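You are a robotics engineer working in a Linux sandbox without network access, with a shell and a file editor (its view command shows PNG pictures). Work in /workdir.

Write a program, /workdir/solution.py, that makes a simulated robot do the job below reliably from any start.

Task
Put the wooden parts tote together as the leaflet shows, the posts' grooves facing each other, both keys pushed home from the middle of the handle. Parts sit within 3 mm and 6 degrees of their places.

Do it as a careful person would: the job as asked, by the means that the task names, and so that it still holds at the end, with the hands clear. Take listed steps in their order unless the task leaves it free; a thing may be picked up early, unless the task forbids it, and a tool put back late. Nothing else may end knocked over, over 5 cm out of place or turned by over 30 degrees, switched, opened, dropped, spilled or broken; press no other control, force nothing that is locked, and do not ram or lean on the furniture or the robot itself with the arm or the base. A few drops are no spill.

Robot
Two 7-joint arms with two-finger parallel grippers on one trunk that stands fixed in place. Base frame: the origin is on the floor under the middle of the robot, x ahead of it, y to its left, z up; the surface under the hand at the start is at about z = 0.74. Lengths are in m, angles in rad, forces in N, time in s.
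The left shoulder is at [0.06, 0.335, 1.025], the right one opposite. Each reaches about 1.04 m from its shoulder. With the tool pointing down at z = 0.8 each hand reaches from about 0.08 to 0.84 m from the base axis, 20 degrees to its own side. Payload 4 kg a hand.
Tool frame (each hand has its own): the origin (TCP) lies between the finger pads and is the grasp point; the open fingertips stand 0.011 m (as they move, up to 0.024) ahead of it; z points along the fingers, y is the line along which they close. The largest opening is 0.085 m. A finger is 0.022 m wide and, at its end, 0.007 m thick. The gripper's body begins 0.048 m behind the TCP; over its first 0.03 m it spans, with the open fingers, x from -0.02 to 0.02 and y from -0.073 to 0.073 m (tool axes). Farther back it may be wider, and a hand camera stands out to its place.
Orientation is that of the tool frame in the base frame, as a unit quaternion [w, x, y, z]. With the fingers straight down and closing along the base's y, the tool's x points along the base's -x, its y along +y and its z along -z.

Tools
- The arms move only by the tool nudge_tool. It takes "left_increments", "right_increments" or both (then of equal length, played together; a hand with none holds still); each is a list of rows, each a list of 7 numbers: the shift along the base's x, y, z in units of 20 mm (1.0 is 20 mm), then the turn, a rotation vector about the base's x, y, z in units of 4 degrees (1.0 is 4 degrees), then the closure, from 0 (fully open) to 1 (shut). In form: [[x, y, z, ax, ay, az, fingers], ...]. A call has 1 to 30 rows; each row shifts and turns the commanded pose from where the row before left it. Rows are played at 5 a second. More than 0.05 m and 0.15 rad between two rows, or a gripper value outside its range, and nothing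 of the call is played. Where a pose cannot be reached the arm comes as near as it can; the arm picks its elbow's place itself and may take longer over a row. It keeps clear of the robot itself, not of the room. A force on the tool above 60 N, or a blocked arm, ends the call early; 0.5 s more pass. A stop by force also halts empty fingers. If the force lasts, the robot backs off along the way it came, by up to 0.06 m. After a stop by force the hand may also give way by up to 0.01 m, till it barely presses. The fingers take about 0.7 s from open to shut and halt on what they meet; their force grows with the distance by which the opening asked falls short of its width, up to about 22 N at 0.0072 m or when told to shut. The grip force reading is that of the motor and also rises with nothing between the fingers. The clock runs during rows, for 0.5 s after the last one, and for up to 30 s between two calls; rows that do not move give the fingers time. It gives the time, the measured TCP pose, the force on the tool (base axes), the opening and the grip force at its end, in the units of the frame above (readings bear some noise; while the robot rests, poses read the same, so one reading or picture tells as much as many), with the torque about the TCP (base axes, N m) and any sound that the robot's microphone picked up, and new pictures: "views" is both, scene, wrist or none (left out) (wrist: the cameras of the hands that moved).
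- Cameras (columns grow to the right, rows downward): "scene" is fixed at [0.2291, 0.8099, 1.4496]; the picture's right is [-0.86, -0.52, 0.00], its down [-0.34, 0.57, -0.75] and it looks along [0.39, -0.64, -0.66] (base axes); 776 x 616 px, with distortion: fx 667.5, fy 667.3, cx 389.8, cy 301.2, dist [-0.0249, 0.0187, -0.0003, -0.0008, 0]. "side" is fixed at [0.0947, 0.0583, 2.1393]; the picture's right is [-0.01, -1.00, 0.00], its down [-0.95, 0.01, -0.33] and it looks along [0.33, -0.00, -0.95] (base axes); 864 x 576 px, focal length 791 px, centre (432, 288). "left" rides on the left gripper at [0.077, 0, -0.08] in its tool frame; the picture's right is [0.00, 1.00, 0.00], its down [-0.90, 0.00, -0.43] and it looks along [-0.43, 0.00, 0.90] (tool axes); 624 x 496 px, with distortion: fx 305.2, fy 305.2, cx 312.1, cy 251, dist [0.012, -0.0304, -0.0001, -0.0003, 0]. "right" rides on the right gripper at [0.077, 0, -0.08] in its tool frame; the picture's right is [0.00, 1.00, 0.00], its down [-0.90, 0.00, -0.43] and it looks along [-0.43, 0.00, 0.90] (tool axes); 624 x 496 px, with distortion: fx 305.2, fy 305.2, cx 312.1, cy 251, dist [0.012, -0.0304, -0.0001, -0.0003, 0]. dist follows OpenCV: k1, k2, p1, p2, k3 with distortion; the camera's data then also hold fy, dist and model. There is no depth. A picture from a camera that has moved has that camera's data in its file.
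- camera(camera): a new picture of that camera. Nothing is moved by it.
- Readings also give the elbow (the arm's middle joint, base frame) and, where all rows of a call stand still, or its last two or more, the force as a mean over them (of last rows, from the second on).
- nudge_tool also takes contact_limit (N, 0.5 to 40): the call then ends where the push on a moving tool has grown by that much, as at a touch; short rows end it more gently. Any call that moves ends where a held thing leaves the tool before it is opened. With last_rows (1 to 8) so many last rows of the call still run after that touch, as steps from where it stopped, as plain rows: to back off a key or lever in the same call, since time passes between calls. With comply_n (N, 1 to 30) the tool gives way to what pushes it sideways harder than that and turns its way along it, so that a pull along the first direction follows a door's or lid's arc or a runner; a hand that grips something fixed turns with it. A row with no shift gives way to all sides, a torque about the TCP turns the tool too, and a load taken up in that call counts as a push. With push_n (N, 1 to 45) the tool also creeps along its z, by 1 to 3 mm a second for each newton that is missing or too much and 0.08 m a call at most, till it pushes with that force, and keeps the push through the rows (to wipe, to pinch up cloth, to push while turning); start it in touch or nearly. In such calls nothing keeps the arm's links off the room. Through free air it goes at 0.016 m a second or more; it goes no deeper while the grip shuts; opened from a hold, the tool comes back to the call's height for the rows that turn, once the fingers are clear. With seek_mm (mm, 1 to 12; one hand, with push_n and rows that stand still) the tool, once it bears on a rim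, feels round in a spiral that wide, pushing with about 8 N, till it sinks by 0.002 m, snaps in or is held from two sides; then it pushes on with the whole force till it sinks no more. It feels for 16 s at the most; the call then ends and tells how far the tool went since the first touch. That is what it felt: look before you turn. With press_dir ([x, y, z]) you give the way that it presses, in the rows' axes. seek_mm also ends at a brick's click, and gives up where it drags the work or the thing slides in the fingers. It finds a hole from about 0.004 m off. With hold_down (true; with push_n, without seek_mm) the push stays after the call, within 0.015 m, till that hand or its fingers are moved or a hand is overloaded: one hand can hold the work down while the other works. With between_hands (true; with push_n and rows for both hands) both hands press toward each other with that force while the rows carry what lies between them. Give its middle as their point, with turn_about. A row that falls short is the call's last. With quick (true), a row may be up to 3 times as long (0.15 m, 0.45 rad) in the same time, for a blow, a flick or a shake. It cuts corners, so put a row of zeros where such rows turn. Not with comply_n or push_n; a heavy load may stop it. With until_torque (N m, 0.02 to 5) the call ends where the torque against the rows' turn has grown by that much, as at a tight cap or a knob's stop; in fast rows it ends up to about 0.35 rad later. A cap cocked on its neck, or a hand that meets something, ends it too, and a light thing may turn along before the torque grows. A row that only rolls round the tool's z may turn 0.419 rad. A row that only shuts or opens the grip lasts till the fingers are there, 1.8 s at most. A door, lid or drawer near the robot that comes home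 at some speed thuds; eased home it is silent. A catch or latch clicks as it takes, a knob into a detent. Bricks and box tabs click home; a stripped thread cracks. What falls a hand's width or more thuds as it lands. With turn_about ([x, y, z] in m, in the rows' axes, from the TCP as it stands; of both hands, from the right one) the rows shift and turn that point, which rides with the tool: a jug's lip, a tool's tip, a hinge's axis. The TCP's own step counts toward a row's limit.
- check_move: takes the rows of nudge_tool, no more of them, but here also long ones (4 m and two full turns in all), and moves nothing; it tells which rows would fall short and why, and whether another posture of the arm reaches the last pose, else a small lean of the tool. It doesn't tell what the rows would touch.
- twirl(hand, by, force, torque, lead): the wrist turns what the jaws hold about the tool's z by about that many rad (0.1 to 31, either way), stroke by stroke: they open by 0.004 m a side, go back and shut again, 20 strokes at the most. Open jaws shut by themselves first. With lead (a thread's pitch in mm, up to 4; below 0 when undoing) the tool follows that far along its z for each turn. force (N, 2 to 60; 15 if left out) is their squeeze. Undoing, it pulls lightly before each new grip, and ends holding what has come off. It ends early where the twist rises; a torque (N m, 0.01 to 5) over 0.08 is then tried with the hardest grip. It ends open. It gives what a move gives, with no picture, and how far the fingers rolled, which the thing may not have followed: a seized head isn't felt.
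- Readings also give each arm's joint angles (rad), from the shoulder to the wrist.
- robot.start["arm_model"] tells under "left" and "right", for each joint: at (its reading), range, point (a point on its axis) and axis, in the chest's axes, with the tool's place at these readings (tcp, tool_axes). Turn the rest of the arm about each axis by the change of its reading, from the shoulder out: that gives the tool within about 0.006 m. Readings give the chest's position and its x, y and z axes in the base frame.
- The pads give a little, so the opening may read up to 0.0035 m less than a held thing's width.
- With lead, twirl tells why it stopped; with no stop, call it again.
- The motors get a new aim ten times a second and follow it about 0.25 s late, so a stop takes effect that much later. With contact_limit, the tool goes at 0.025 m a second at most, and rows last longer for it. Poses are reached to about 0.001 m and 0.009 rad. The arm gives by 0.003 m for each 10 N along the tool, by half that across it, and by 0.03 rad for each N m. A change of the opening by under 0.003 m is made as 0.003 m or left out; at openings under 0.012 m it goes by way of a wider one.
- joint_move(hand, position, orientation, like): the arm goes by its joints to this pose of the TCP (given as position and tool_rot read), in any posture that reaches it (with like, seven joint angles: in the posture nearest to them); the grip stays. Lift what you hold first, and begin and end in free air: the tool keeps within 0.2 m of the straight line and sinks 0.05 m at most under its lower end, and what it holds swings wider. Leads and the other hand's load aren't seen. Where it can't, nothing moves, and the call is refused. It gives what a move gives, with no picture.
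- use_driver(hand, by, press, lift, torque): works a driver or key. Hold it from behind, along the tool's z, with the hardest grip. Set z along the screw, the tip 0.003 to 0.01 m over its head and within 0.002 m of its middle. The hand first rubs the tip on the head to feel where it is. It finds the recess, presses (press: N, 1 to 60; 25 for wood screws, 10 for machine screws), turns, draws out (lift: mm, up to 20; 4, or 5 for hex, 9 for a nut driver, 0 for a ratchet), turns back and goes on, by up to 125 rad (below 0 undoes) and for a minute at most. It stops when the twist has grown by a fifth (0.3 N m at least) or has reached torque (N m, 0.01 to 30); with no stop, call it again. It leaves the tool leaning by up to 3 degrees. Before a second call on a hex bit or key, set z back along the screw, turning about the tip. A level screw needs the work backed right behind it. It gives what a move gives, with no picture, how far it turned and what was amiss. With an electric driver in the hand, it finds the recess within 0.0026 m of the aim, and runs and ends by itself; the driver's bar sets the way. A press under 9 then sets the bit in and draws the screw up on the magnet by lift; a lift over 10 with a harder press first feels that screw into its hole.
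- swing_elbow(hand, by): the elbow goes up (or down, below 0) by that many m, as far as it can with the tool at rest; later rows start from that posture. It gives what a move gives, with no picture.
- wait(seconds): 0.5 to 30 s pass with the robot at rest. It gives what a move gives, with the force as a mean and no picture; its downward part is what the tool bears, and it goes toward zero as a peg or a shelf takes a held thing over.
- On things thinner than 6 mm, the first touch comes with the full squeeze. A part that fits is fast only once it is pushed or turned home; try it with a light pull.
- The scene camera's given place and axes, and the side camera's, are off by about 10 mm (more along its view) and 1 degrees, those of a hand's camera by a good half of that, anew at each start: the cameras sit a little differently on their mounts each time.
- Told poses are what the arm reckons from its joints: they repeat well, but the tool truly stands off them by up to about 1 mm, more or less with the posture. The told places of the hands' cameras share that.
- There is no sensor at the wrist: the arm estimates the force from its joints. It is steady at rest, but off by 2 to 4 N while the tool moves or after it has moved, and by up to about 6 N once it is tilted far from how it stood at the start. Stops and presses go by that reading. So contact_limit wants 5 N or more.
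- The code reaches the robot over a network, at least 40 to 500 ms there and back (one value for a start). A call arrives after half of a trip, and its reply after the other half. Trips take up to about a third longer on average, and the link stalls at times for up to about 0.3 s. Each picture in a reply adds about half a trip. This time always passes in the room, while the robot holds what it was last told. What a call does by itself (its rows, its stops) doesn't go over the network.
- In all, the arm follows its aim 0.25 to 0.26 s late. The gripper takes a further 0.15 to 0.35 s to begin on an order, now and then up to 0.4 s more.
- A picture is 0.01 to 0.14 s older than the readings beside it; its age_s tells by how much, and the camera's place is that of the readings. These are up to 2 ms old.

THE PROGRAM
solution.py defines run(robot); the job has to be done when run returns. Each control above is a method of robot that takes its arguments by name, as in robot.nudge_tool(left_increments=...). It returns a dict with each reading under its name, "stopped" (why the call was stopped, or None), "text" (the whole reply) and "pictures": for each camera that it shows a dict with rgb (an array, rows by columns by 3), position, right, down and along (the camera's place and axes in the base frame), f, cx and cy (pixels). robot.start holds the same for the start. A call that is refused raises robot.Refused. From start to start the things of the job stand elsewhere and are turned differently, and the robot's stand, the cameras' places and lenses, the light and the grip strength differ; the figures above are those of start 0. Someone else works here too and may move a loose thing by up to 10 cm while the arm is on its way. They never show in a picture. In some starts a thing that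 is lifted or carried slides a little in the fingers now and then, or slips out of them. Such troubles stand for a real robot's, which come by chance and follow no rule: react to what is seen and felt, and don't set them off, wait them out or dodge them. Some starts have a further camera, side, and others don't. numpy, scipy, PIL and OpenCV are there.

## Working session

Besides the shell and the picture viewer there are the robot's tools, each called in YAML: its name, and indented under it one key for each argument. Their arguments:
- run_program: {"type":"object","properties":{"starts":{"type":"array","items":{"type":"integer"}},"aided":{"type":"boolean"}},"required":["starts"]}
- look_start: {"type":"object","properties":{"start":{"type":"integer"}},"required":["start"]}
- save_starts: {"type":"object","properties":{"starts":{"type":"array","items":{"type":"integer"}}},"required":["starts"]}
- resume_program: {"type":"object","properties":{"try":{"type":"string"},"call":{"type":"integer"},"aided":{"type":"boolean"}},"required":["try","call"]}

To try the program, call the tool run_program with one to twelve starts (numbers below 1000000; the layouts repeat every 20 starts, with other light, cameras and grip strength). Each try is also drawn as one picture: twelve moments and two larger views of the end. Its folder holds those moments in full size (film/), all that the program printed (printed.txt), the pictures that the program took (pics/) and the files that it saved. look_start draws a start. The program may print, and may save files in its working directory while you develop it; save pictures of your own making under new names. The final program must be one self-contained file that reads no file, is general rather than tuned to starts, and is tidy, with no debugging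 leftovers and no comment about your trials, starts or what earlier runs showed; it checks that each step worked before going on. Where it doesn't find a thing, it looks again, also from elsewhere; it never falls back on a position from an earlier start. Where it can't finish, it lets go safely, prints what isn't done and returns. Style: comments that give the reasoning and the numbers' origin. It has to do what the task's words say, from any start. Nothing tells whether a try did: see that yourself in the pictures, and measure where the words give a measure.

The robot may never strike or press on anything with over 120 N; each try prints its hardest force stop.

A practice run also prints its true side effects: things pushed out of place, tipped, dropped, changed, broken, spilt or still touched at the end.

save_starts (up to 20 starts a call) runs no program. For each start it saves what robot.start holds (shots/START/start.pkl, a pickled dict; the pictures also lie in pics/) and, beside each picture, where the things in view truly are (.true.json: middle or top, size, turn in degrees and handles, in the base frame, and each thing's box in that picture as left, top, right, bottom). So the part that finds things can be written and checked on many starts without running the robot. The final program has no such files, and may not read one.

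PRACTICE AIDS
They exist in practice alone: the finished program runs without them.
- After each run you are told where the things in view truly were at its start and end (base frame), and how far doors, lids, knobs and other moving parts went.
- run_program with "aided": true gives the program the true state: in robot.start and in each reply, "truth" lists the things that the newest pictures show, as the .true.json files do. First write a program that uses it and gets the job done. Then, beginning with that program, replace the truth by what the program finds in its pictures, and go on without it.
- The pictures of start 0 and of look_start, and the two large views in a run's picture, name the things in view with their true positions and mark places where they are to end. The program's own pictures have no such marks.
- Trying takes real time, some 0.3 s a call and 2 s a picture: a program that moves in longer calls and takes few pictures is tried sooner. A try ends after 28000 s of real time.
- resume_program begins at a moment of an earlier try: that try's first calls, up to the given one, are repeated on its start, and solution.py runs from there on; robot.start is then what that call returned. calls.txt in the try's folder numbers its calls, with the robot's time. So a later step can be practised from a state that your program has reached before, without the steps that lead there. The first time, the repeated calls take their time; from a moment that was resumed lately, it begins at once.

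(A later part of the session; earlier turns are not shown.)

```bash
cd /workdir && sed -n 1,380p src/50_job.py
```

```text
# ---------------------------------------------------------------- the leaflet

class Seat:
    """A part's place in the tote, in the base's frame.

    The part goes in along `way` (in its own frame) by `stroke`.  It first meets the things of the
    kind `host` at its `joints`.  `play` is how loosely it sits once it is in.
    """

    def __init__(self, kind, pose, stroke, host, joints, play, way=-Z):
        self.kind, self.pose, self.stroke, self.host, self.play, self.way = kind, pose, stroke, host, play, way
        self.joints = np.array(joints, float)
        self.part = self.started = None
        self.steps = self.pushes = 0

    def poses(self):
        """All but the posts and keys fit either way round."""
        return [self.pose] if self.kind in (POST, KEY) else [self.pose, self.pose @ turn(Z, 180)]


def ends(y):
    return [(0, j * y, 0) for j in SIGNS]


def leaflet():
    """The seats of steps 2 to 9; the first step, the base, lies ready.  Within a step, the far seats come first."""
    x, y = CORNER
    across, panel_play = turn(Z, 90), (0.6, 0.5, 0.1, 0.1, 0.8, 0.3)
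    return [
        # Each post is turned so that its grooves face its two neighbours.
        *(Seat(POST, shift(i * x, j * y, 4) @ turn(Z, yaw), 14, BASE, [(11, 11, 0), (-11, -11, 0)], (0.3, 0.3, 0.1, 0.5, 0.5, 0.6))
          for i, j, yaw in ((1, 1, 180), (1, -1, 90), (-1, 1, -90), (-1, -1, 0))),
        Seat(LONG, shift(z=11.5), 6.5, BASE, ends(92), (0.3, 0.4, 0.1, 0.05, 0.6, 0.2)),
        *(Seat(END, shift(0, j * y, FLOOR) @ across, 80, POST, ends(54), panel_play) for j in SIGNS),
        *(Seat(SIDE, shift(i * x, 0, FLOOR), 80, POST, ends(99), panel_play) for i in SIGNS),
        *(Seat(SHORT, shift(0, 51 * j, FLOOR) @ across, 79, SIDE, ends(56), (0.5, 0.5, 0.1, 0.1, 0.8, 1)) for j in (1, -1, 0)),
        *(Seat(RAIL, shift(i * x, 0, 4 + POST_TOP), 13, POST, ends(y), (0.8, 0.8, 0.15, 0.1, 0.4, 0.3)) for i in SIGNS),
        Seat(HANDLE, shift(z=156), 32, END, ends(y), (0.8, 1.5, 0.2, 0.1, 0.5, 0.3)),
        # A key goes outward from the handle's middle, till its head lies against the tenon.
        *(Seat(KEY, turn(Z, yaw) @ shift(0, y - 2.9, 168), 25.2, END, [(3.8, 25, 4), (-3.8, 25, 4)], (0.8, 2, 0.6, 1, 1, 2), Y)
          for yaw in (0, 180))]


# ---------------------------------------------------------------- holds

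# How each kind is held to be set in: the axis along which the fingers close, the part's width there,
# the spot (x, y), how low the pads' lowest corner comes, and how much less that hold is liked.
HOLDS = {
    POST: [(X, 22, (0, 0), 66, 0), (Y, 22, (0, 0), 66, 0)],
    LONG: [(X, 6, (0, y), 38, abs(y) / 15) for y in (0, 25, -25)],
    END: [(X, 6, (0, 0), 140, 0), (Y, 22, (0, 0), 141, 0.5), *((X, 6, (0, j * 32), 86, 2) for j in SIGNS)],
    SIDE: [(X, 6, (0, y), 50, abs(y) / 15) for y in (0, 25, -25)],
    # The long divider crosses a short one's middle.
    SHORT: [(X, 6, (0, j * y), 41, y / 60) for y in (19, 25, 30, 35, 39) for j in SIGNS],
    RAIL: [(X, 22, (0, 0), -4, 0)],
    HANDLE: [(X, 36, (0, 0), -4, 0)],
    # The pads stay behind the head's face, which comes to lie against the tenon; the more so, the more they are tilted.
    KEY: [(X, 15.7, (0, -13.3 - back), 3, back / 4) for back in (0, 1.5, 4.2)]}

TILTS = (0, 12, -12, 24, -24, 35, -35, 45, -45)
SPARES = (20, 10, 5)      # the fingers open this much wider than a part to take it, as room allows
AJAR = 12                 # and this much to let go
HOVER = 45                # over a part or a seat, before the hand comes straight down


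def grasps(kind):
    """The holds of a kind at each tilt.  A tilt about the closing axis keeps the pads flat on the part."""
    for (axis, width, spot, lowest, cost), side, tilt in itertools.product(HOLDS[kind], SIGNS, TILTS):
        angle = np.radians(tilt)
        height = lowest + PAD_MIDDLE * np.cos(angle) + PAD_WIDTH / 2 * abs(np.sin(angle))
        tool = frame((*spot, height), side * axis, -Z) @ turn(Y, tilt) @ shift(z=PAD_MIDDLE - fingertip(width))
        yield Grasp(tool, width, cost + (tilt / 40) ** 2, FIRM)


def opened(width, spare):
    return hand_shape(round(min(width + spare, WIDEST)))


def way_off(tool):
    """The way by which the open fingers leave a part: upward between the pads, or backward if these lie nearly level."""
    return unit(Z - tool[:3, 1] * tool[2, 1]) if abs(tool[2, 1]) < 0.7 else -tool[:3, 2]


def deepest_hold(part, facing, strip, others, everything):
    """The hold on a strip of a part's surface that goes as deep as the things around it allow, or None.
    The strip is as wide as a pad, and given in a frame that faces as the tool is to."""
    tips = strip[:, 2].min() + 26
    while (held := strip[strip[:, 2] < tips]).size:
        low, high = held[:, 1].min(), held[:, 1].max()
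        pads = held[held[:, 1] < low + 0.6], held[held[:, 1] > high - 0.6]
        area, width = GRAIN ** 2 * min(map(len, pads)), high - low
        tool, lack = facing @ shift(0, (low + high) / 2, tips - fingertip(min(width, WIDEST))), 3
        if width < WIDEST - SPARES[-1] and area >= 30 and norm((pads[0].mean(0) - pads[1].mean(0))[::2]) < 4:
            lack = 1.3 - clearance(opened(width, SPARES[-1]), tool, everything, 2)
            lack = lack if lack > 0 else 1.3 - clearance(opened(width, 0), tool, others, 2)
            if lack <= 0:
                # A small patch, far from the part's middle, lets the part turn under its own weight.
                lever = norm(pads[0].mean(0)[::2] - carry(inv(facing) @ part.pose, middle_of(part.kind))[::2])
                return Grasp(inv(part.pose) @ tool, width, 1 + tool[2, 2] + (40 + lever) / area, area)
        tips -= (lack + 0.3) / max(-facing[2, 2], 0.4)
    return None


def loose_grasps(part, others):
    """Holds on any two opposite faces of a part, from above or aslant, all along it."""
    points, everything = carry(part.pose, surface(part.kind)[0]), join(others, part.solid)
    step = min(12, np.ptp(points, axis=0).max() / 7)
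    axes = [axis for axis in part.pose[:3, :3].T if abs(axis[2]) < 0.97]
    for closing, side, tilt in itertools.product(axes, SIGNS, range(-75, 76, 15)):
        facing = frame(points.mean(0), side * closing, closing * closing[2] - Z) @ turn(Y, tilt)
        local = carry(inv(facing), points)
        for x in np.arange(local[:, 0].min() - 4, local[:, 0].max() + 5, step) if facing[2, 2] < -0.2 else ():
            strip = local[abs(local[:, 0] - x) < PAD_WIDTH / 2] - x * X
            if grasp := deepest_hold(part, facing @ shift(x), strip, others, everything):
                yield grasp


# ---------------------------------------------------------------- planning

Take = namedtuple('Take', 'hand part grasp')
# The hand lets go `early`, by so many mm, where it has no room to take the part all the way.
Plan = namedtuple('Plan', 'hand part grasp seat pose early', defaults=[0])


class Planner(Cell):
    """Chooses hands and holds."""

    def short_of(self, seat, pose, by):
        """Where a part is when it has `by` still to go to its seat, if all sits where it should.  A key
        is kept 0.8 mm over the handle, in the middle of the room that the tenon's hole leaves it."""
        return self.base.pose @ pose @ shift(*-by * seat.way + 0.8 * Z * (seat.kind is KEY))

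    @staticmethod
    def pick_poses(take):
        """The tool over the part, on it, and with the part lifted a little."""
        tool = take.part.pose @ take.grasp.tool
        return take.hand.leaned(shift(*HOVER * way_off(tool)) @ tool), tool, shift(z=18) @ tool

    def place_poses(self, plan):
        """The tool over the seat, with the part about to enter, with it home, and drawn back."""
        hand, _, grasp, seat, pose, early = plan
        entry, home = (self.short_of(seat, pose, by) @ grasp.tool for by in (seat.stroke + 12, early))
        return hand.leaned(shift(z=18) @ entry), entry, home, hand.leaned(shift(z=HOVER + 10) @ home)

    def takes(self, parts):
        """All ways to take one of the parts that an arm can reach, each with its cost."""
        options = []
        for part in parts:
            loose = loose_grasps(part, self.obstacles(part)) if part.own.play[2] > 1 else []
            for grasp, hand in itertools.product([*grasps(part.kind), *loose], self.hands):
                take = Take(hand, part, grasp)
                if (part.pose @ grasp.tool)[2, 2] < -0.2:
                    tools = self.pick_poses(take)
                    strain = hand.strain(np.array(tools)).max() + hand.dislike(tools[0])
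                    options.append((strain + grasp.cost + norm(part.pose[:2, 3] - hand.shoulder[:2]) / 400, take))
        return sorted((option for option in options if option[0] < np.inf), key=lambda option: option[0])

    def plans(self, takes, seat):
        """Those of the takes that hold firmly and with which the hand also reaches a seat, the easiest first."""
        options = []
        takes = [(cost, take) for cost, take in takes if take.grasp.area >= FIRM * (0.3 if seat.kind is KEY else 1)]
        for (cost, take), pose in itertools.product(takes, seat.poses()):
            plan = Plan(*take, seat, pose)
            options.append((cost + 1.5 * take.hand.strain(np.array(self.place_poses(plan))).max(), plan))
        return [plan for cost, plan in sorted(options, key=lambda option: option[0]) if cost < np.inf]

    def spare(self, take):
        """By how much the fingers can open to come down on a part; 0 if they can't come down on it."""
        hand, part, grasp = take[:3]
        over, on, _ = self.pick_poses(Take(hand, part, grasp))
        way, everything = [over] + line(over, on, 8), join(self.obstacles(part), part.solid)
        return next((spare for spare in SPARES if self.is_clear(hand, opened(grasp.width, spare), way, everything, 1.2)), 0)

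    def can_place(self, plan, margin=2):
        hand, part, grasp = plan[:3]
        above, entry, home, away = self.place_poses(plan)
        others, seated = self.obstacles(part), part.kind.shape.at(home @ inv(grasp.tool))
        return (self.is_clear(hand, opened(grasp.width, 0), line(above, entry, 8) + line(entry, home, 8), others, margin)
                and self.is_clear(hand, opened(grasp.width, AJAR), [home] + line(home, away, 8), join(others, seated), margin))

    def can_carry(self, take, goal):
        """Whether a route leads from where a part now is to a tool pose, with the other arm parked."""
        hand, part, grasp = take[:3]
        shape = join(opened(grasp.width, 0), part.kind.shape.at(inv(grasp.tool)))
        parked = self.other(hand).body(self.parking(self.other(hand))).grown(25)
        start = self.lifted(shape, part.pose @ grasp.tool, self.obstacles(part))
        return bool(self.route(hand, shape, start, goal, join(self.obstacles(part), parked), hand.posture(start).roll))

    def placings(self, part, seat, hands):
        """The plans by which the hands could set a part in, once they had it."""
        takes = [(grasp.cost, Take(hand, part, grasp)) for hand in hands for grasp in grasps(part.kind)]
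        return filter(self.can_place, self.plans(takes, seat))

    def meetings(self, take, placings):
        """Poses in front of the robot to which a part can be carried, each with a plan by which the other
        hand takes it over there and sets it in."""
        giver, part, grasp = take
        taker, held, obstacles = self.other(giver), opened(grasp.width, AJAR), self.obstacles(part)
        turns = np.tile(SAME, (600, 1, 1))
        turns[:, :3, :3] = Rotation.random(len(turns), np.random.default_rng(0)).as_matrix()
        places = [shift(x, self.kit.pose[1, 3] + y, TABLE_Z + 330) for x in (400, 480) for y in (-100, 0, 100)]
        poses = np.concatenate([place @ turns @ shift(*-grasp.tool[:3, 3]) for place in places])
        giving = giver.strain(poses @ grasp.tool)
        for plan in placings:
            wide = opened(plan.grasp.width, SPARES[0])
            way = [plan.grasp.tool @ shift(z=-back) for back in range(0, 61, 10)]
            if plan.hand is taker and all(clearance(wide, tool, join(held.at(grasp.tool), part.kind.shape), 5) >= 5 for tool in way):
                strains = giving + np.maximum(*(taker.strain(poses @ tool) for tool in way[::6]))
                for k in np.argsort(strains)[:min(8, (strains < 1).sum())]:
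                    gives, takes = poses[k] @ grasp.tool, [poses[k] @ tool for tool in way]
                    if (self.is_clear(giver, held, [gives], obstacles, 30) and self.is_clear(taker, wide, takes, obstacles, 30)
                            and taker.arm_clearance(takes, giver.body(gives)) > 30 and self.can_carry(take, gives)):
                        yield poses[k], plan
                        break

    def stagings(self, take, placings, rest):
        """Poses on the bare mat, with a given side down, in which a key can be laid to be taken anew.  If it is
        upright, one of the placings must be able to take it from there."""
        hand, part, grasp = take
        if (rest @ grasp.tool)[2, 2] > -0.55:
            return
        obstacles = self.obstacles(part)
        spots = carry(self.kit.pose, [(x, y, 0) for x in range(-150, 111, 20) for y in range(-380, 381, 20)])
        # Nothing within 40 mm of a spot is as much as 7 mm high, so the fingers have room all round.
        standing = self.obstacles(part, *(thing for thing in self.board if thing.kind in (GREEN_MAT, RIM, SURROUNDINGS)))
        spots = spots[standing.distance(spots, 40) >= 40]
        lying = shift(z=0.5 - carry(rest, part.kind.shape.points)[:, 2].min()) @ rest
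        poses = np.array([shift(*spot) @ turn(Z, yaw) @ lying for spot in spots for yaw in range(0, 360, 30)])

        def strains(arm, tool):
            return np.maximum(arm.strain(poses @ tool), arm.strain(shift(z=HOVER) @ poses @ tool))
        onward = np.array([strains(plan.hand, plan.grasp.tool) + 0.1 * rank for rank, plan in enumerate(placings)])
        costs = strains(hand, grasp.tool) + (onward.min(0) if rest is SAME else strains(hand, inv(rest) @ turn(X, 180)))
        for k in np.argsort(costs)[:min(12, (costs < 3).sum())]:
            laid = Thing(part.kind, Link(poses[k]))
            tool = poses[k] @ grasp.tool
            if (all(self.is_clear(hand, opened(grasp.width, spare), [tool, shift(z=HOVER) @ tool], obstacles, 1) for spare in (0, AJAR))
                    and (rest is not SAME or self.spare(placings[onward[:, k].argmin()]._replace(part=laid)))
                    and self.can_carry(take, shift(z=HOVER) @ tool)):
                yield poses[k]

    def detours(self, takes, seat):
        """Where no hold serves both to take a part and to set it in: a take, a pose to carry the part to, and the
        plan of the hand that takes it over there, or None if it is laid down.  A key that isn't
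        upright and can't be handed over is laid on its back or a side, to be turned farther next time."""
        takes = list(itertools.islice(takes, 40 if seat.kind is KEY else 120))
        if takes:
            placings = list(self.placings(takes[0].part, seat, self.hands))
            rests = resting_turns()[:4] if seat.kind is KEY and placings else []
            for rest in rests[:1] + [None] + rests[1:]:
                for take in takes:
                    if rest is None:
                        yield from ((take, pose, plan) for pose, plan in self.meetings(take, placings))
                    else:
                        yield from ((take, pose, None) for pose in self.stagings(take, placings, rest))

    def first_take(self, parts, seat):
        """The easiest way to take one of the parts so that it can be set in, at once or by a detour; or None."""
        takes = self.takes(parts)
        for plan in self.plans(takes, seat):
            if self.can_place(plan) and self.spare(plan) and self.can_carry(plan, self.place_poses(plan)[0]):
                return Take(*plan[:3])
        for part in parts[::-1]:
            for take, _, _ in self.detours((take for _, take in takes if take.part is part and self.spare(take)), seat):
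                return take
        return None


# ---------------------------------------------------------------- the job

MOST_STEPS = 30           # at one seat, before the job is given up; two to four do when all goes well
STUCK_PLAY = (1, 1, 3, 3, 2, 1)     # a part that hasn't gone home is still guided by its joints
HOME_WITHIN = 2.8, 5      # mm and degrees; the task allows 3 and 6
TENON, KEY_HEAD = 6, 13   # their thicknesses as the fingers read them
KEY_TIP = 3.5             # how far a key goes in before it binds


class Job(Planner):
    def __init__(self, robot):
        super().__init__(robot)
        self.seats = leaflet()
        self.origin, self.mishaps_before = None, 0      # as the held part was taken up

    # ---- taking a part

    def confirm(self, part, hand):
        """Looks at a part from just above it.  Someone may have moved it."""
        before, views = part.pose, self.look(hand)
        in_sight = fit(views, self.things)[part].expected > 12
        #DEV log('  pick look', part.own.slack[:3].round(2), np.degrees(part.own.slack[3:]).round(2), 'arm', hand.link.slack[:3].round(2))
        if part.kind is POST and read_grooves(views, self.things, part):
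            raise Trouble("the post's grooves face another way")
        length, degrees = apart(before, part.pose)
        if in_sight and borne_out(views, self.things, part) < 0.5 or length > 4 or degrees > 8:
            self.lose(part)
            raise Trouble(f'the {part.kind.name} is not where it was')

    def close_on(self, take, tool):
        """Slides the open fingers over a part and shuts them.  Where that fails they are drawn back."""
        hand, part, grasp = take[:3]
        start, gap = hand.tool, hand.gap
        if not hand.move(*line(hand.tool, tool, 6), contact_limit=8):
            hand.set_gap(0)
            if -PAD_GIVE < hand.gap - grasp.width < 2:
                return True
            hand.set_gap(gap)
        hand.move(start)
        return False

    def pick(self, take):
        hand, part, grasp = take
        over, on, _ = self.pick_poses(take)
        self.travel(hand, over, min(grasp.width + self.spare(take), WIDEST), [on])
        self.confirm(part, hand)
        if not self.close_on(take, hand.reading_for(hand.link.pose, part.pose @ grasp.tool)):
            self.lose(part)
            raise Trouble(f'the fingers missed the {part.kind.name}')
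        self.origin, self.mishaps_before = part.pose, len(hand.mishaps)
        hand.hold(part, grasp)
        self.rise(hand)

    def observe(self, part, eyes):
        """Looks at a held part and at the tote.  The part may have slid or turned between the pads."""
        views, start = self.look(*eyes), part.own.pose
        slides = np.array([(x, 0, z, 0, np.radians(tilt), 0) for x in range(-8, 9) for z in range(-8, 17)
                           for tilt in np.arange(-8, 8.1, 0.8)])

        def trial(guess):
            part.own.home, part.own.slack = part.own.home @ guess, part.own.slack * (0, 1, 0, 1, 0, 1)
            slide, gain = vote(views, self.things, part, slides)
            if gain > 5:
                part.own.home = part.own.home @ twist(slide)
            #DEV log('   slide', slide[[0, 2]], np.degrees(slide[4]).round(1), round(gain), level=2)

        trial(SAME)
        fit(views, self.things)
        share = borne_out(views, self.things, part)
        if share < 0.55:
            results = []
            for x, tilt in itertools.product((0, 15, -15), range(-45, 46, 15)):
                part.own.put(start)
                trial(shift(x) @ turn(Y, tilt))
                found, expected = fit(views, self.things, only=part)[part]
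                results.append((2 * found - expected, part.own.pose))
            part.own.put(max(results, key=lambda result: result[0])[1])
            fit(views, self.things)
            share = borne_out(views, self.things, part)
        #DEV log('  observe', round(share, 2), 'moved', untwist(inv(start) @ part.own.pose)[:3].round(1), np.degrees(untwist(inv(start) @ part.own.pose)[3:]).round(1), 'base', self.base.own.slack[:2].round(2))
        if share < 0.4:
            part.own.put(start)
            raise Trouble(f'the {part.kind.name} is not in the fingers as it was')
        # A slide within the pads' plane is for good; across it, the pads still hold the part as they did.
        part.own.home = part.own.home @ twist(part.own.slack * (1, 0, 1, 0, 1, 0))
        part.own.slack = part.own.slack * (0, 1, 0, 1, 0, 1)
        return views

    def hand_over(self, giver, pose, plan):
        """Passes a part to the other hand, at a pose in front of the robot."""
        part, taker = giver.load, plan.hand
        #DEV log('HANDOVER', giver.name, plan.grasp.tool[:3, 3].round(), plan.grasp.tool[:3, 2].round(2))
        self.park(taker)
        self.travel(giver, pose @ giver.grasp.tool)
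        taker.set_gap(plan.grasp.width + SPARES[0])
        self.follow(taker, self.way_to(taker, part.pose @ plan.grasp.tool @ shift(z=-60), True))
        self.observe(part, self.hands)
        if apart(pose, part.pose)[0] > 10 or apart(pose, part.pose)[1] > 8:
            raise Trouble(f'the {part.kind.name} has turned in the fingers')
        taker.move(taker.reading_for(taker.link.pose, part.pose @ plan.grasp.tool @ shift(z=-45)))
        if not self.close_on(plan, taker.reading_for(taker.link.pose, part.pose @ plan.grasp.tool)):
            raise Trouble(f'the {taker.name} hand missed the {part.kind.name}')
        giver.load = None
        taker.hold(part, plan.grasp)
        giver.set_gap(min(giver.width + AJAR, WIDEST))
        giver.move(*line(giver.tool, giver.tool @ shift(z=-50), 10))

    def lay_down(self, hand, pose):
        """Lowers a held part to a pose, or till it touches, and lets go."""
        part = hand.load
```

```bash
cd /workdir && sed -n 381,714p src/50_job.py
```

```text
        #DEV log('LAY', hand.name, (inv(self.kit.pose) @ pose)[:3, 3].round(), 'up', pose[2, :3].round(2))
        tool = hand.reading_for(part.pose, pose)
        self.travel(hand, shift(z=HOVER - 6) @ self.lifted(self.in_hand(hand), tool, self.obstacles()))
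        hand.move(*line(hand.tool, shift(z=8) @ tool, 5), *line(shift(z=8) @ tool, tool, 2), contact_limit=6)
        hand.load = None
        part.links = self.kit, Link(inv(self.kit.pose) @ pose, LOOSE_PLAY)
        if apart(hand.tool, tool)[0] > 3:
            self.lose(part)
        hand.set_gap(min(hand.width + AJAR, WIDEST))
        hand.move(hand.leaned(shift(*HOVER * way_off(tool)) @ hand.tool))

    # ---- setting it in

    def hosts(self, seat, pose):
        """Each joint's point at the moment of entry, and the thing that it enters."""
        points = carry(self.short_of(seat, pose, seat.stroke), seat.joints)
        built = [thing for thing in self.things if thing.kind is seat.host and (thing.seat or thing is self.base)]
        return [(point, min(built, key=lambda thing: norm((thing.pose[:3, 3] - point)[:2]))) for point in points]

    def target(self, seat, pose, depth):
        """Where the part should be when it is `depth` deep in its joints, these being where they were last seen."""
        points, moves = [], []
        for point, host in self.hosts(seat, pose):
            ideal = chained(host.links[:-1]) @ host.own.home if host.seat else host.pose
            points.append(point)
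            moves.append(carry(host.pose @ inv(ideal), point) - point)
        span = points[0] - points[1]
        yaw = angle_about(Z, span, span + moves[0] - moves[1])
        return shift(*np.mean(moves, 0)) @ turn(Z, yaw, np.mean(points, 0)) @ self.short_of(seat, pose, seat.stroke - depth)

    def miss(self, plan, depth):
        """How far each joint of the part is from where it should be at a depth, in the seat's axes."""
        _, part, _, seat, pose, _ = plan
        return carry(inv(self.target(seat, pose, depth)) @ part.pose, seat.joints) - seat.joints

    def bring(self, plan, depth, offset=SAME):
        """The tool reading that has the part at a depth in its joints."""
        hand, part, _, seat, pose, _ = plan
        return hand.reading_for(part.pose, self.target(seat, pose, depth) @ offset)

    def watch(self, plan):
        """Brings the free hand's camera to where it tells the most about the joints, beside the carrying hand's."""
        hand, part, _, seat, pose, _ = plan
        watcher = self.other(hand)
        if watcher.gap < WIDEST - 3:
            watcher.set_gap(WIDEST)
        hosts = self.hosts(seat, pose)
        trial = Link(SAME, ARM_PLAY)
        columns, firmness = unknowns([trial] + [link for thing in self.things for link in thing.links])
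        errors = np.concatenate([leverage(part.links, np.tile(point, (3, 1)), np.eye(3), columns)
                                 - leverage(host.links, np.tile(point, (3, 1)), np.eye(3), columns) for point, host in hosts])

        def knowledge(view):
            marks = Marks(view, self.things)
            slopes = marks.slopes(columns) * marks.weight[:, None] / MARK_ERROR
            return slopes.T @ slopes

        def doubt(tool):
            trial.home = tool
            hands = join(hand.shape, hand_shape(85).at(tool)).grown(2)
            known = own + knowledge(View(watcher.picture, hands, trial, watcher.mount))
            return np.sqrt(np.trace(errors @ np.linalg.solve(known, errors.T)) / len(errors))

        firmness[columns[part.own]][[0, 2]] = 5 ** -2       # the part may have slid by several mm
        own = np.diag(firmness) + knowledge(View(hand.picture, hand.shape.grown(2), hand.link, hand.mount))
        stroke = [self.other_arm(watcher).at(shift(*(tool - hand.tool)[:3, 3])) for tool in self.place_poses(plan)]
        middle = np.mean([point for point, _ in hosts], 0)
        goals = list(self.vantages(watcher, middle, (190, 240, 300, 360), (20, 35, 50), keep_free=stroke))
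        goals.sort(key=lambda tool: doubt(tool) * (1 + 0.15 * watcher.strain(tool) + 0.5 * watcher.dislike(tool)))
        #DEV log('  watch', len(goals), 'doubt', [round(float(doubt(g)), 2) for g in goals[:1] + goals[-1:]], goals and (carry(goals[0], CAMERA[:3, 3]) - middle).round())
        return [hand, watcher] if self.try_travel(watcher, goals) else [hand]

    def poise(self, plan, offset):
        """Stands the part 1 mm before its joints.  The joints of the arm stick, and don't follow a small
        correction, so each try is a fresh approach from 2 mm off."""
        hand, part, _, seat, pose, _ = plan
        for k in range(3):
            tool = self.bring(plan, -1.2, offset)
            back = carry(turn(Z, 137 * k), (1.5, 0, 0)) - 2 * part.pose[:3, :3] @ seat.way
            hand.move(shift(*back) @ tool, tool)
            miss = carry(inv(self.target(seat, pose, -1.2) @ offset) @ part.pose, seat.joints) - seat.joints
            #DEV log('   poise', miss.round(2).tolist(), level=2)
            if abs(miss * (1 - abs(seat.way))).max() < 0.4 + 0.15 * k:
                break

    def push(self, plan, eyes, offset):
        """One try at the joints.  Returns whether the part went home."""
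        hand, part, _, seat, _, early = plan
        self.poise(plan, offset)
        # Each edge that a part has to pass is met slowly; in between it just slides.
        for depth, step in ((4, 1), (seat.stroke + (-early or 2.5), 3)):
            hand.move(*line(hand.aim, self.bring(plan, depth, offset if step == 1 else SAME), step), contact_limit=6)
            #DEV log('  pushed to', depth, self.miss(plan, min(depth, seat.stroke)).round(2).tolist(), hand.force)
            if self.miss(plan, min(depth, seat.stroke))[:, 2].max() > 2.5:
                break
        self.observe(part, eyes)
        #DEV log('  seen', self.miss(plan, seat.stroke).round(2).tolist())
        return self.miss(plan, seat.stroke - early)[:, 2].max() < 2.2

    def insert(self, plan, eyes):
        """Gets a part home.  Where it lands on a rim instead, it is drawn back, seen anew and tried a little aside."""
        hand, part, _, seat, _, _ = plan
        for _ in range(3):
            hand.move(*line(hand.aim, self.bring(plan, -3), 4), contact_limit=15)
            self.observe(part, eyes)
            if not self.can_place(plan._replace(grasp=hand.grasp), 0.3):
                raise Trouble(f'the {part.kind.name} has slid too far in the fingers')
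            seat.pushes += 1
            if self.push(plan, eyes, shift(*carry(turn(Z, 137 * seat.pushes), 0.5 * (seat.pushes > 2) * X))):
                return
            hand.move(*line(hand.aim, shift(z=3 - self.miss(plan, 0)[:, 2].min()) @ hand.aim, 4), contact_limit=15)
        raise Trouble(f'the {part.kind.name} would not go in')

    def find_hosts(self, plan, views):
        """A panel that leans by its own thickness has one edge where its model has the other, and a fit would settle for that."""
        for host in {host for _, host in self.hosts(plan.seat, plan.pose)} - {self.base}:
            leans = np.random.default_rng(0).normal(size=(400, 6)) * 1.3 * host.own.play - host.own.slack
            lean, gain = vote(views, self.things, host, leans)
            #DEV log('   host', host.kind.name, lean[:3].round(1), np.degrees(lean[3:]).round(1), round(gain), level=2)
            if gain > 10:
                host.own.slack = host.own.slack + lean

    def let_go(self, hand, pose, play):
        """Leaves the held part at a pose on the base."""
        part, hand.load = hand.load, None
        part.links = (*self.base.links, Link(pose, play))
        hand.set_gap(hand.width + AJAR)
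        hand.move(hand.leaned(shift(z=HOVER + 10) @ hand.tool))

    def place(self, plan):
        hand, part, _, seat, pose, _ = plan
        above, entry, home, away = self.place_poses(plan)
        self.travel(hand, above, onward=[entry, home, away])
        hand.move(*line(above, entry, 5), contact_limit=10)
        eyes = self.watch(plan)
        self.find_hosts(plan, self.observe(part, eyes))
        if seat.kind is KEY:
            return self.start_key(plan, eyes)
        self.insert(plan, eyes)
        self.let_go(hand, pose, seat.play)
        if self.seen_in(seat, part, self.look(*eyes)) < 0.45 or not self.accept(seat, part):
            self.lose(part)
            raise Trouble(f'the {part.kind.name} was not seen to stay in its place')

    def seen_in(self, seat, part, views):
        """Fits a part to views of its seat, leaving it free to be stuck above that.  Returns the share of its edges that show."""
        part.own.set(part.own.home, np.maximum(seat.play, STUCK_PLAY))
        lifts = np.array([(0, 0, z, *np.radians([tip, lean]), 0) for z in range(31) for tip in range(-10, 11) for lean in (-3, 0, 3)])
        lift, gain = vote(views, self.things, part, lifts)
        part.own.slack = lift * (gain > 25)
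        fit(views, self.things, (4, 3), only=part)
        fit(views, self.things, (2, 1.5))
        #DEV log('  SITS', part.kind.name, round(borne_out(views, self.things, part), 2), part.own.slack[:3].round(2), np.degrees(part.own.slack[3:]).round(2), 'gain', round(gain))
        return borne_out(views, self.things, part)

    @staticmethod
    def accept(seat, part):
        """Counts a seat as filled if the part's middle is near enough to its place."""
        length, degrees = apart(*(pose @ shift(*middle_of(part.kind)) for pose in (part.own.home, part.own.pose)))
        if length < HOME_WITHIN[0] and degrees < HOME_WITHIN[1]:
            part.own.play = Link(SAME, seat.play).play
            part.seat, seat.part = seat, part
        return bool(seat.part)

    # ---- the keys

    def start_key(self, plan, eyes):
        """A key binds once its tapered tip is in the tenon, and from there on drags the loose frame along, either
        way.  So the hand that brought it only starts it, and lets go with the frame upright again."""
        hand, part, _, seat, pose, _ = plan
        hand.move(*line(hand.aim, self.bring(plan, -3), 4), contact_limit=15)
        self.observe(part, eyes)
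        self.poise(plan, SAME)
        for depth in (KEY_TIP + 2.5, KEY_TIP):
            hand.move(*line(hand.aim, self.bring(plan, depth), 1), contact_limit=6)
            #DEV log('  key to', depth, self.miss(plan, depth).round(2).tolist(), hand.force)
        seat.started = part
        self.let_go(hand, pose @ shift(y=KEY_TIP - seat.stroke), LOOSE_PLAY)

    def astride(self, seat, gap, stance):
        """The tool with one finger behind a key's tenon and the other a gap away, toward the handle's middle.  The
        tips stay over the shank, 0.7 mm above the top of the tenon's hole.  The stance is a tilt and a side."""
        tilt, side = stance
        tips = (0, TENON - gap / 2, 10.3 + 3.8 * abs(np.tan(np.radians(tilt))))
        return self.base.pose @ seat.pose @ frame(tips, side * Y, -Z) @ turn(Y, tilt) @ shift(z=-fingertip(gap))

    def press_key(self, seat):
        """Squeezes a started key home between the fingers, so that the push, which would tip the tote, is taken
        by the tenon's back.  The fingers shut toward their middle, so the hand moves along, stroke by stroke."""
        part, shut = seat.started, TENON + KEY_HEAD
        wide, outward = shut + seat.stroke + 12, shift(*6 * (self.base.pose @ seat.pose)[:3, 1])

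        def way(stance):
            on = outward @ self.astride(seat, wide, stance)
            return [shift(z=HOVER) @ on, on, self.astride(seat, shut, stance)]

        def cost(hand, stance):
            tools = way(stance)
            clear = self.is_clear(hand, opened(wide, 0), tools, self.obstacles(*self.parts), 5)
            return hand.strain(np.array(tools)).max() + (stance[0] / 20) ** 2 + norm(tools[1][:2, 3] - hand.shoulder[:2]) / 400 + 10 * (not clear)

        hand, stance = min(itertools.product(self.hands, itertools.product(TILTS[:7], SIGNS)), key=lambda choice: cost(*choice))
        over, on, _ = way(stance)
        #DEV log('PRESS', hand.name, stance, round(cost(hand, stance), 2))
        self.travel(hand, over, wide, [on])
        self.look(hand)
        if hand.move(*line(hand.tool, hand.reading_for(hand.link.pose, on), 5), contact_limit=8):
            hand.move(over)
            raise Trouble('the fingers did not get astride the key')
        gap = shut + seat.stroke - KEY_TIP + 2
        hand.play([hand.reading_for(hand.link.pose, self.astride(seat, gap, stance))] * 3, gap=gap)
        for _ in range(14):
            # The full squeeze takes an opening 7.2 mm under the width; the frame leans 2 mm ahead of each stroke.
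            gap = hand.gap
            hand.move(hand.reading_for(hand.link.pose, self.astride(seat, max(gap - 4, shut), stance)))
            hand.set_gap(gap - 9.5)
            #DEV log('  squeezed', round(gap, 1), round(hand.gap, 1), 'grip', _N[2][hand.name + '_finger_force'], hand.force)
            if hand.gap > gap - 0.25 or hand.gap < shut - PAD_GIVE:
                break
        gap = hand.gap
        hand.move(hand.reading_for(hand.link.pose, self.astride(seat, max(gap, shut), stance)))
        hand.set_gap(max(gap, shut) + AJAR)
        hand.move(hand.leaned(shift(z=HOVER) @ hand.tool))
        if not shut - PAD_GIVE < gap < shut + seat.stroke - 1:
            seat.started = None
            self.lose(part)
            raise Trouble('the key has missed its hole')
        part.own.set(seat.pose @ shift(y=min(shut - gap, 0)), seat.play)
        if gap > shut + 1.2:
            raise Trouble(f'the key is stuck {gap - shut:.0f} mm short of home')
        part.seat, seat.part = seat, part

    # ---- the whole

    def holder(self):
        return next((hand for hand in self.hands if hand.load), None)

    def look_at_tote(self):
        return self.look_round(carry(self.base.pose, 80 * Z), 150, 4)

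    def recover(self, kind, near):
        """Looks for a lost part around where it last was.  By the tote, it may have dropped into its
        seat, where its colour would not give it away, or have knocked another part out of its own."""
        views = self.look_at_tote() if norm(near[:2]) < 250 else []
        seat = next(seat for seat in self.seats if seat.kind is kind and not seat.part)
        part = Thing(kind, *self.base.links, Link(seat.pose))
        self.parts.append(part)
        if views and self.seen_in(seat, part, views) > 0.7:
            self.accept(seat, part)
        else:
            self.parts.remove(part)
            self.search(kind, [(*np.clip(near, *TABLE_SPAN)[:2], 0)])
        self.audit(views)

    def fetch(self, seat, parts):
        """Gets one of the parts into a hand; first of all one that has fallen on the tote."""
        fallen = [part for part in parts if (abs(carry(inv(self.base.pose), part.solid.points)[:, :2]) < BASE_SIZE / 2).all(1).any()]
        take = self.first_take(fallen, seat) or self.first_take(parts, seat)
        if not take:
            self.lose(parts[-1])
            raise Trouble(f'no hand can take the {seat.kind.name} where it lies')
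        #DEV log('PLAN', seat.kind.name, seat.pose[:2, 3].round(), take.hand.name, 'from', take.part.own.home[:2, 3].round(), 'tool z', take.grasp.tool[:3, 2].round(2), 'y', take.grasp.tool[:3, 1].round(2), 'at', take.grasp.tool[:3, 3].round(), 'area', take.grasp.area)
        self.pick(take)

    def deliver(self, hand, seat):
        """Sets in the part that a hand holds, or else gets it a step nearer to that.  A part that is let go
        early has at least half of its way behind it, and drops the rest in its joints."""
        take = Take(hand, hand.load, hand.grasp)
        if len(hand.mishaps) - self.mishaps_before >= 4:
            return self.lay_down(hand, self.origin)
        for early, plan in itertools.product(range(0, int(min(seat.stroke / 2, 15)) + 1, 3), self.plans([(0, take)], seat)):
            plan = plan._replace(early=early)
            if self.can_place(plan, 1) and self.can_carry(plan, self.place_poses(plan)[0]):
                #DEV if early: log('EARLY', early)
                return self.place(plan)
        _, pose, plan = next(self.detours([take], seat), (take, self.origin, None))
        return self.hand_over(hand, pose, plan) if plan else self.lay_down(hand, pose)

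    def advance(self, seat):
        """Takes the next step toward filling a seat, from however things stand."""
        parts = [part for part in self.parts if part.kind is seat.kind and not part.seat]
        if self.holder():
            self.deliver(self.holder(), seat)
        elif self.lost:
            self.recover(*self.lost.pop(0))
        elif seat.started:
            self.press_key(seat)
        elif parts:
            self.fetch(seat, parts)
        elif not (self.search(seat.kind, SWEEP) or self.search(seat.kind, np.add(SWEEP, (60, 90, 0)))):
            raise Impasse(f'no {seat.kind.name} was found on the table')

    def build(self):
        """Fills the seats in their order.  Whatever goes wrong, the hands first get clear."""
        self.survey()
        shaken = False
        while seat := next((seat for seat in self.seats if not seat.part), None):
            #DEV checkpoint(self) if not self.holder() else None
            seat.steps += 1
            if seat.steps > MOST_STEPS:
                raise Impasse(f'the {seat.kind.name} could not be set in')
            try:
                for hand in self.hands if shaken else []:
                    self.rise(hand)
                shaken = False
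                self.advance(seat)
                if all(seat.part for seat in self.seats):
                    self.audit(self.look_at_tote())
            except Trouble as trouble:
                print(f'Setback: {trouble}.')
                #DEV log('TROUBLE', trouble)
                shaken = True
            for hand in self.hands:
                hand.mishaps = [] if seat.part else hand.mishaps + [hand.goal] * shaken
        #DEV final(self)

    def withdraw(self):
        for hand in self.hands:
            self.rise(hand)
        if self.holder():
            self.lay_down(self.holder(), self.origin)
        for hand in sorted(self.hands, key=lambda hand: -hand.tool[2, 3]):
            self.travel(hand, self.parking(hand))


def run(robot):
    job = Job(robot)
    for stage in (job.build, job.withdraw):
        try:
            stage()
        except (Trouble, Impasse) as trouble:
            print(f'Stopped: {trouble}.')
    missing = [seat.kind.name for seat in job.seats if not seat.part]
    print('Not set in: ' + ', '.join(missing) if missing else 'The tote is complete.')
```

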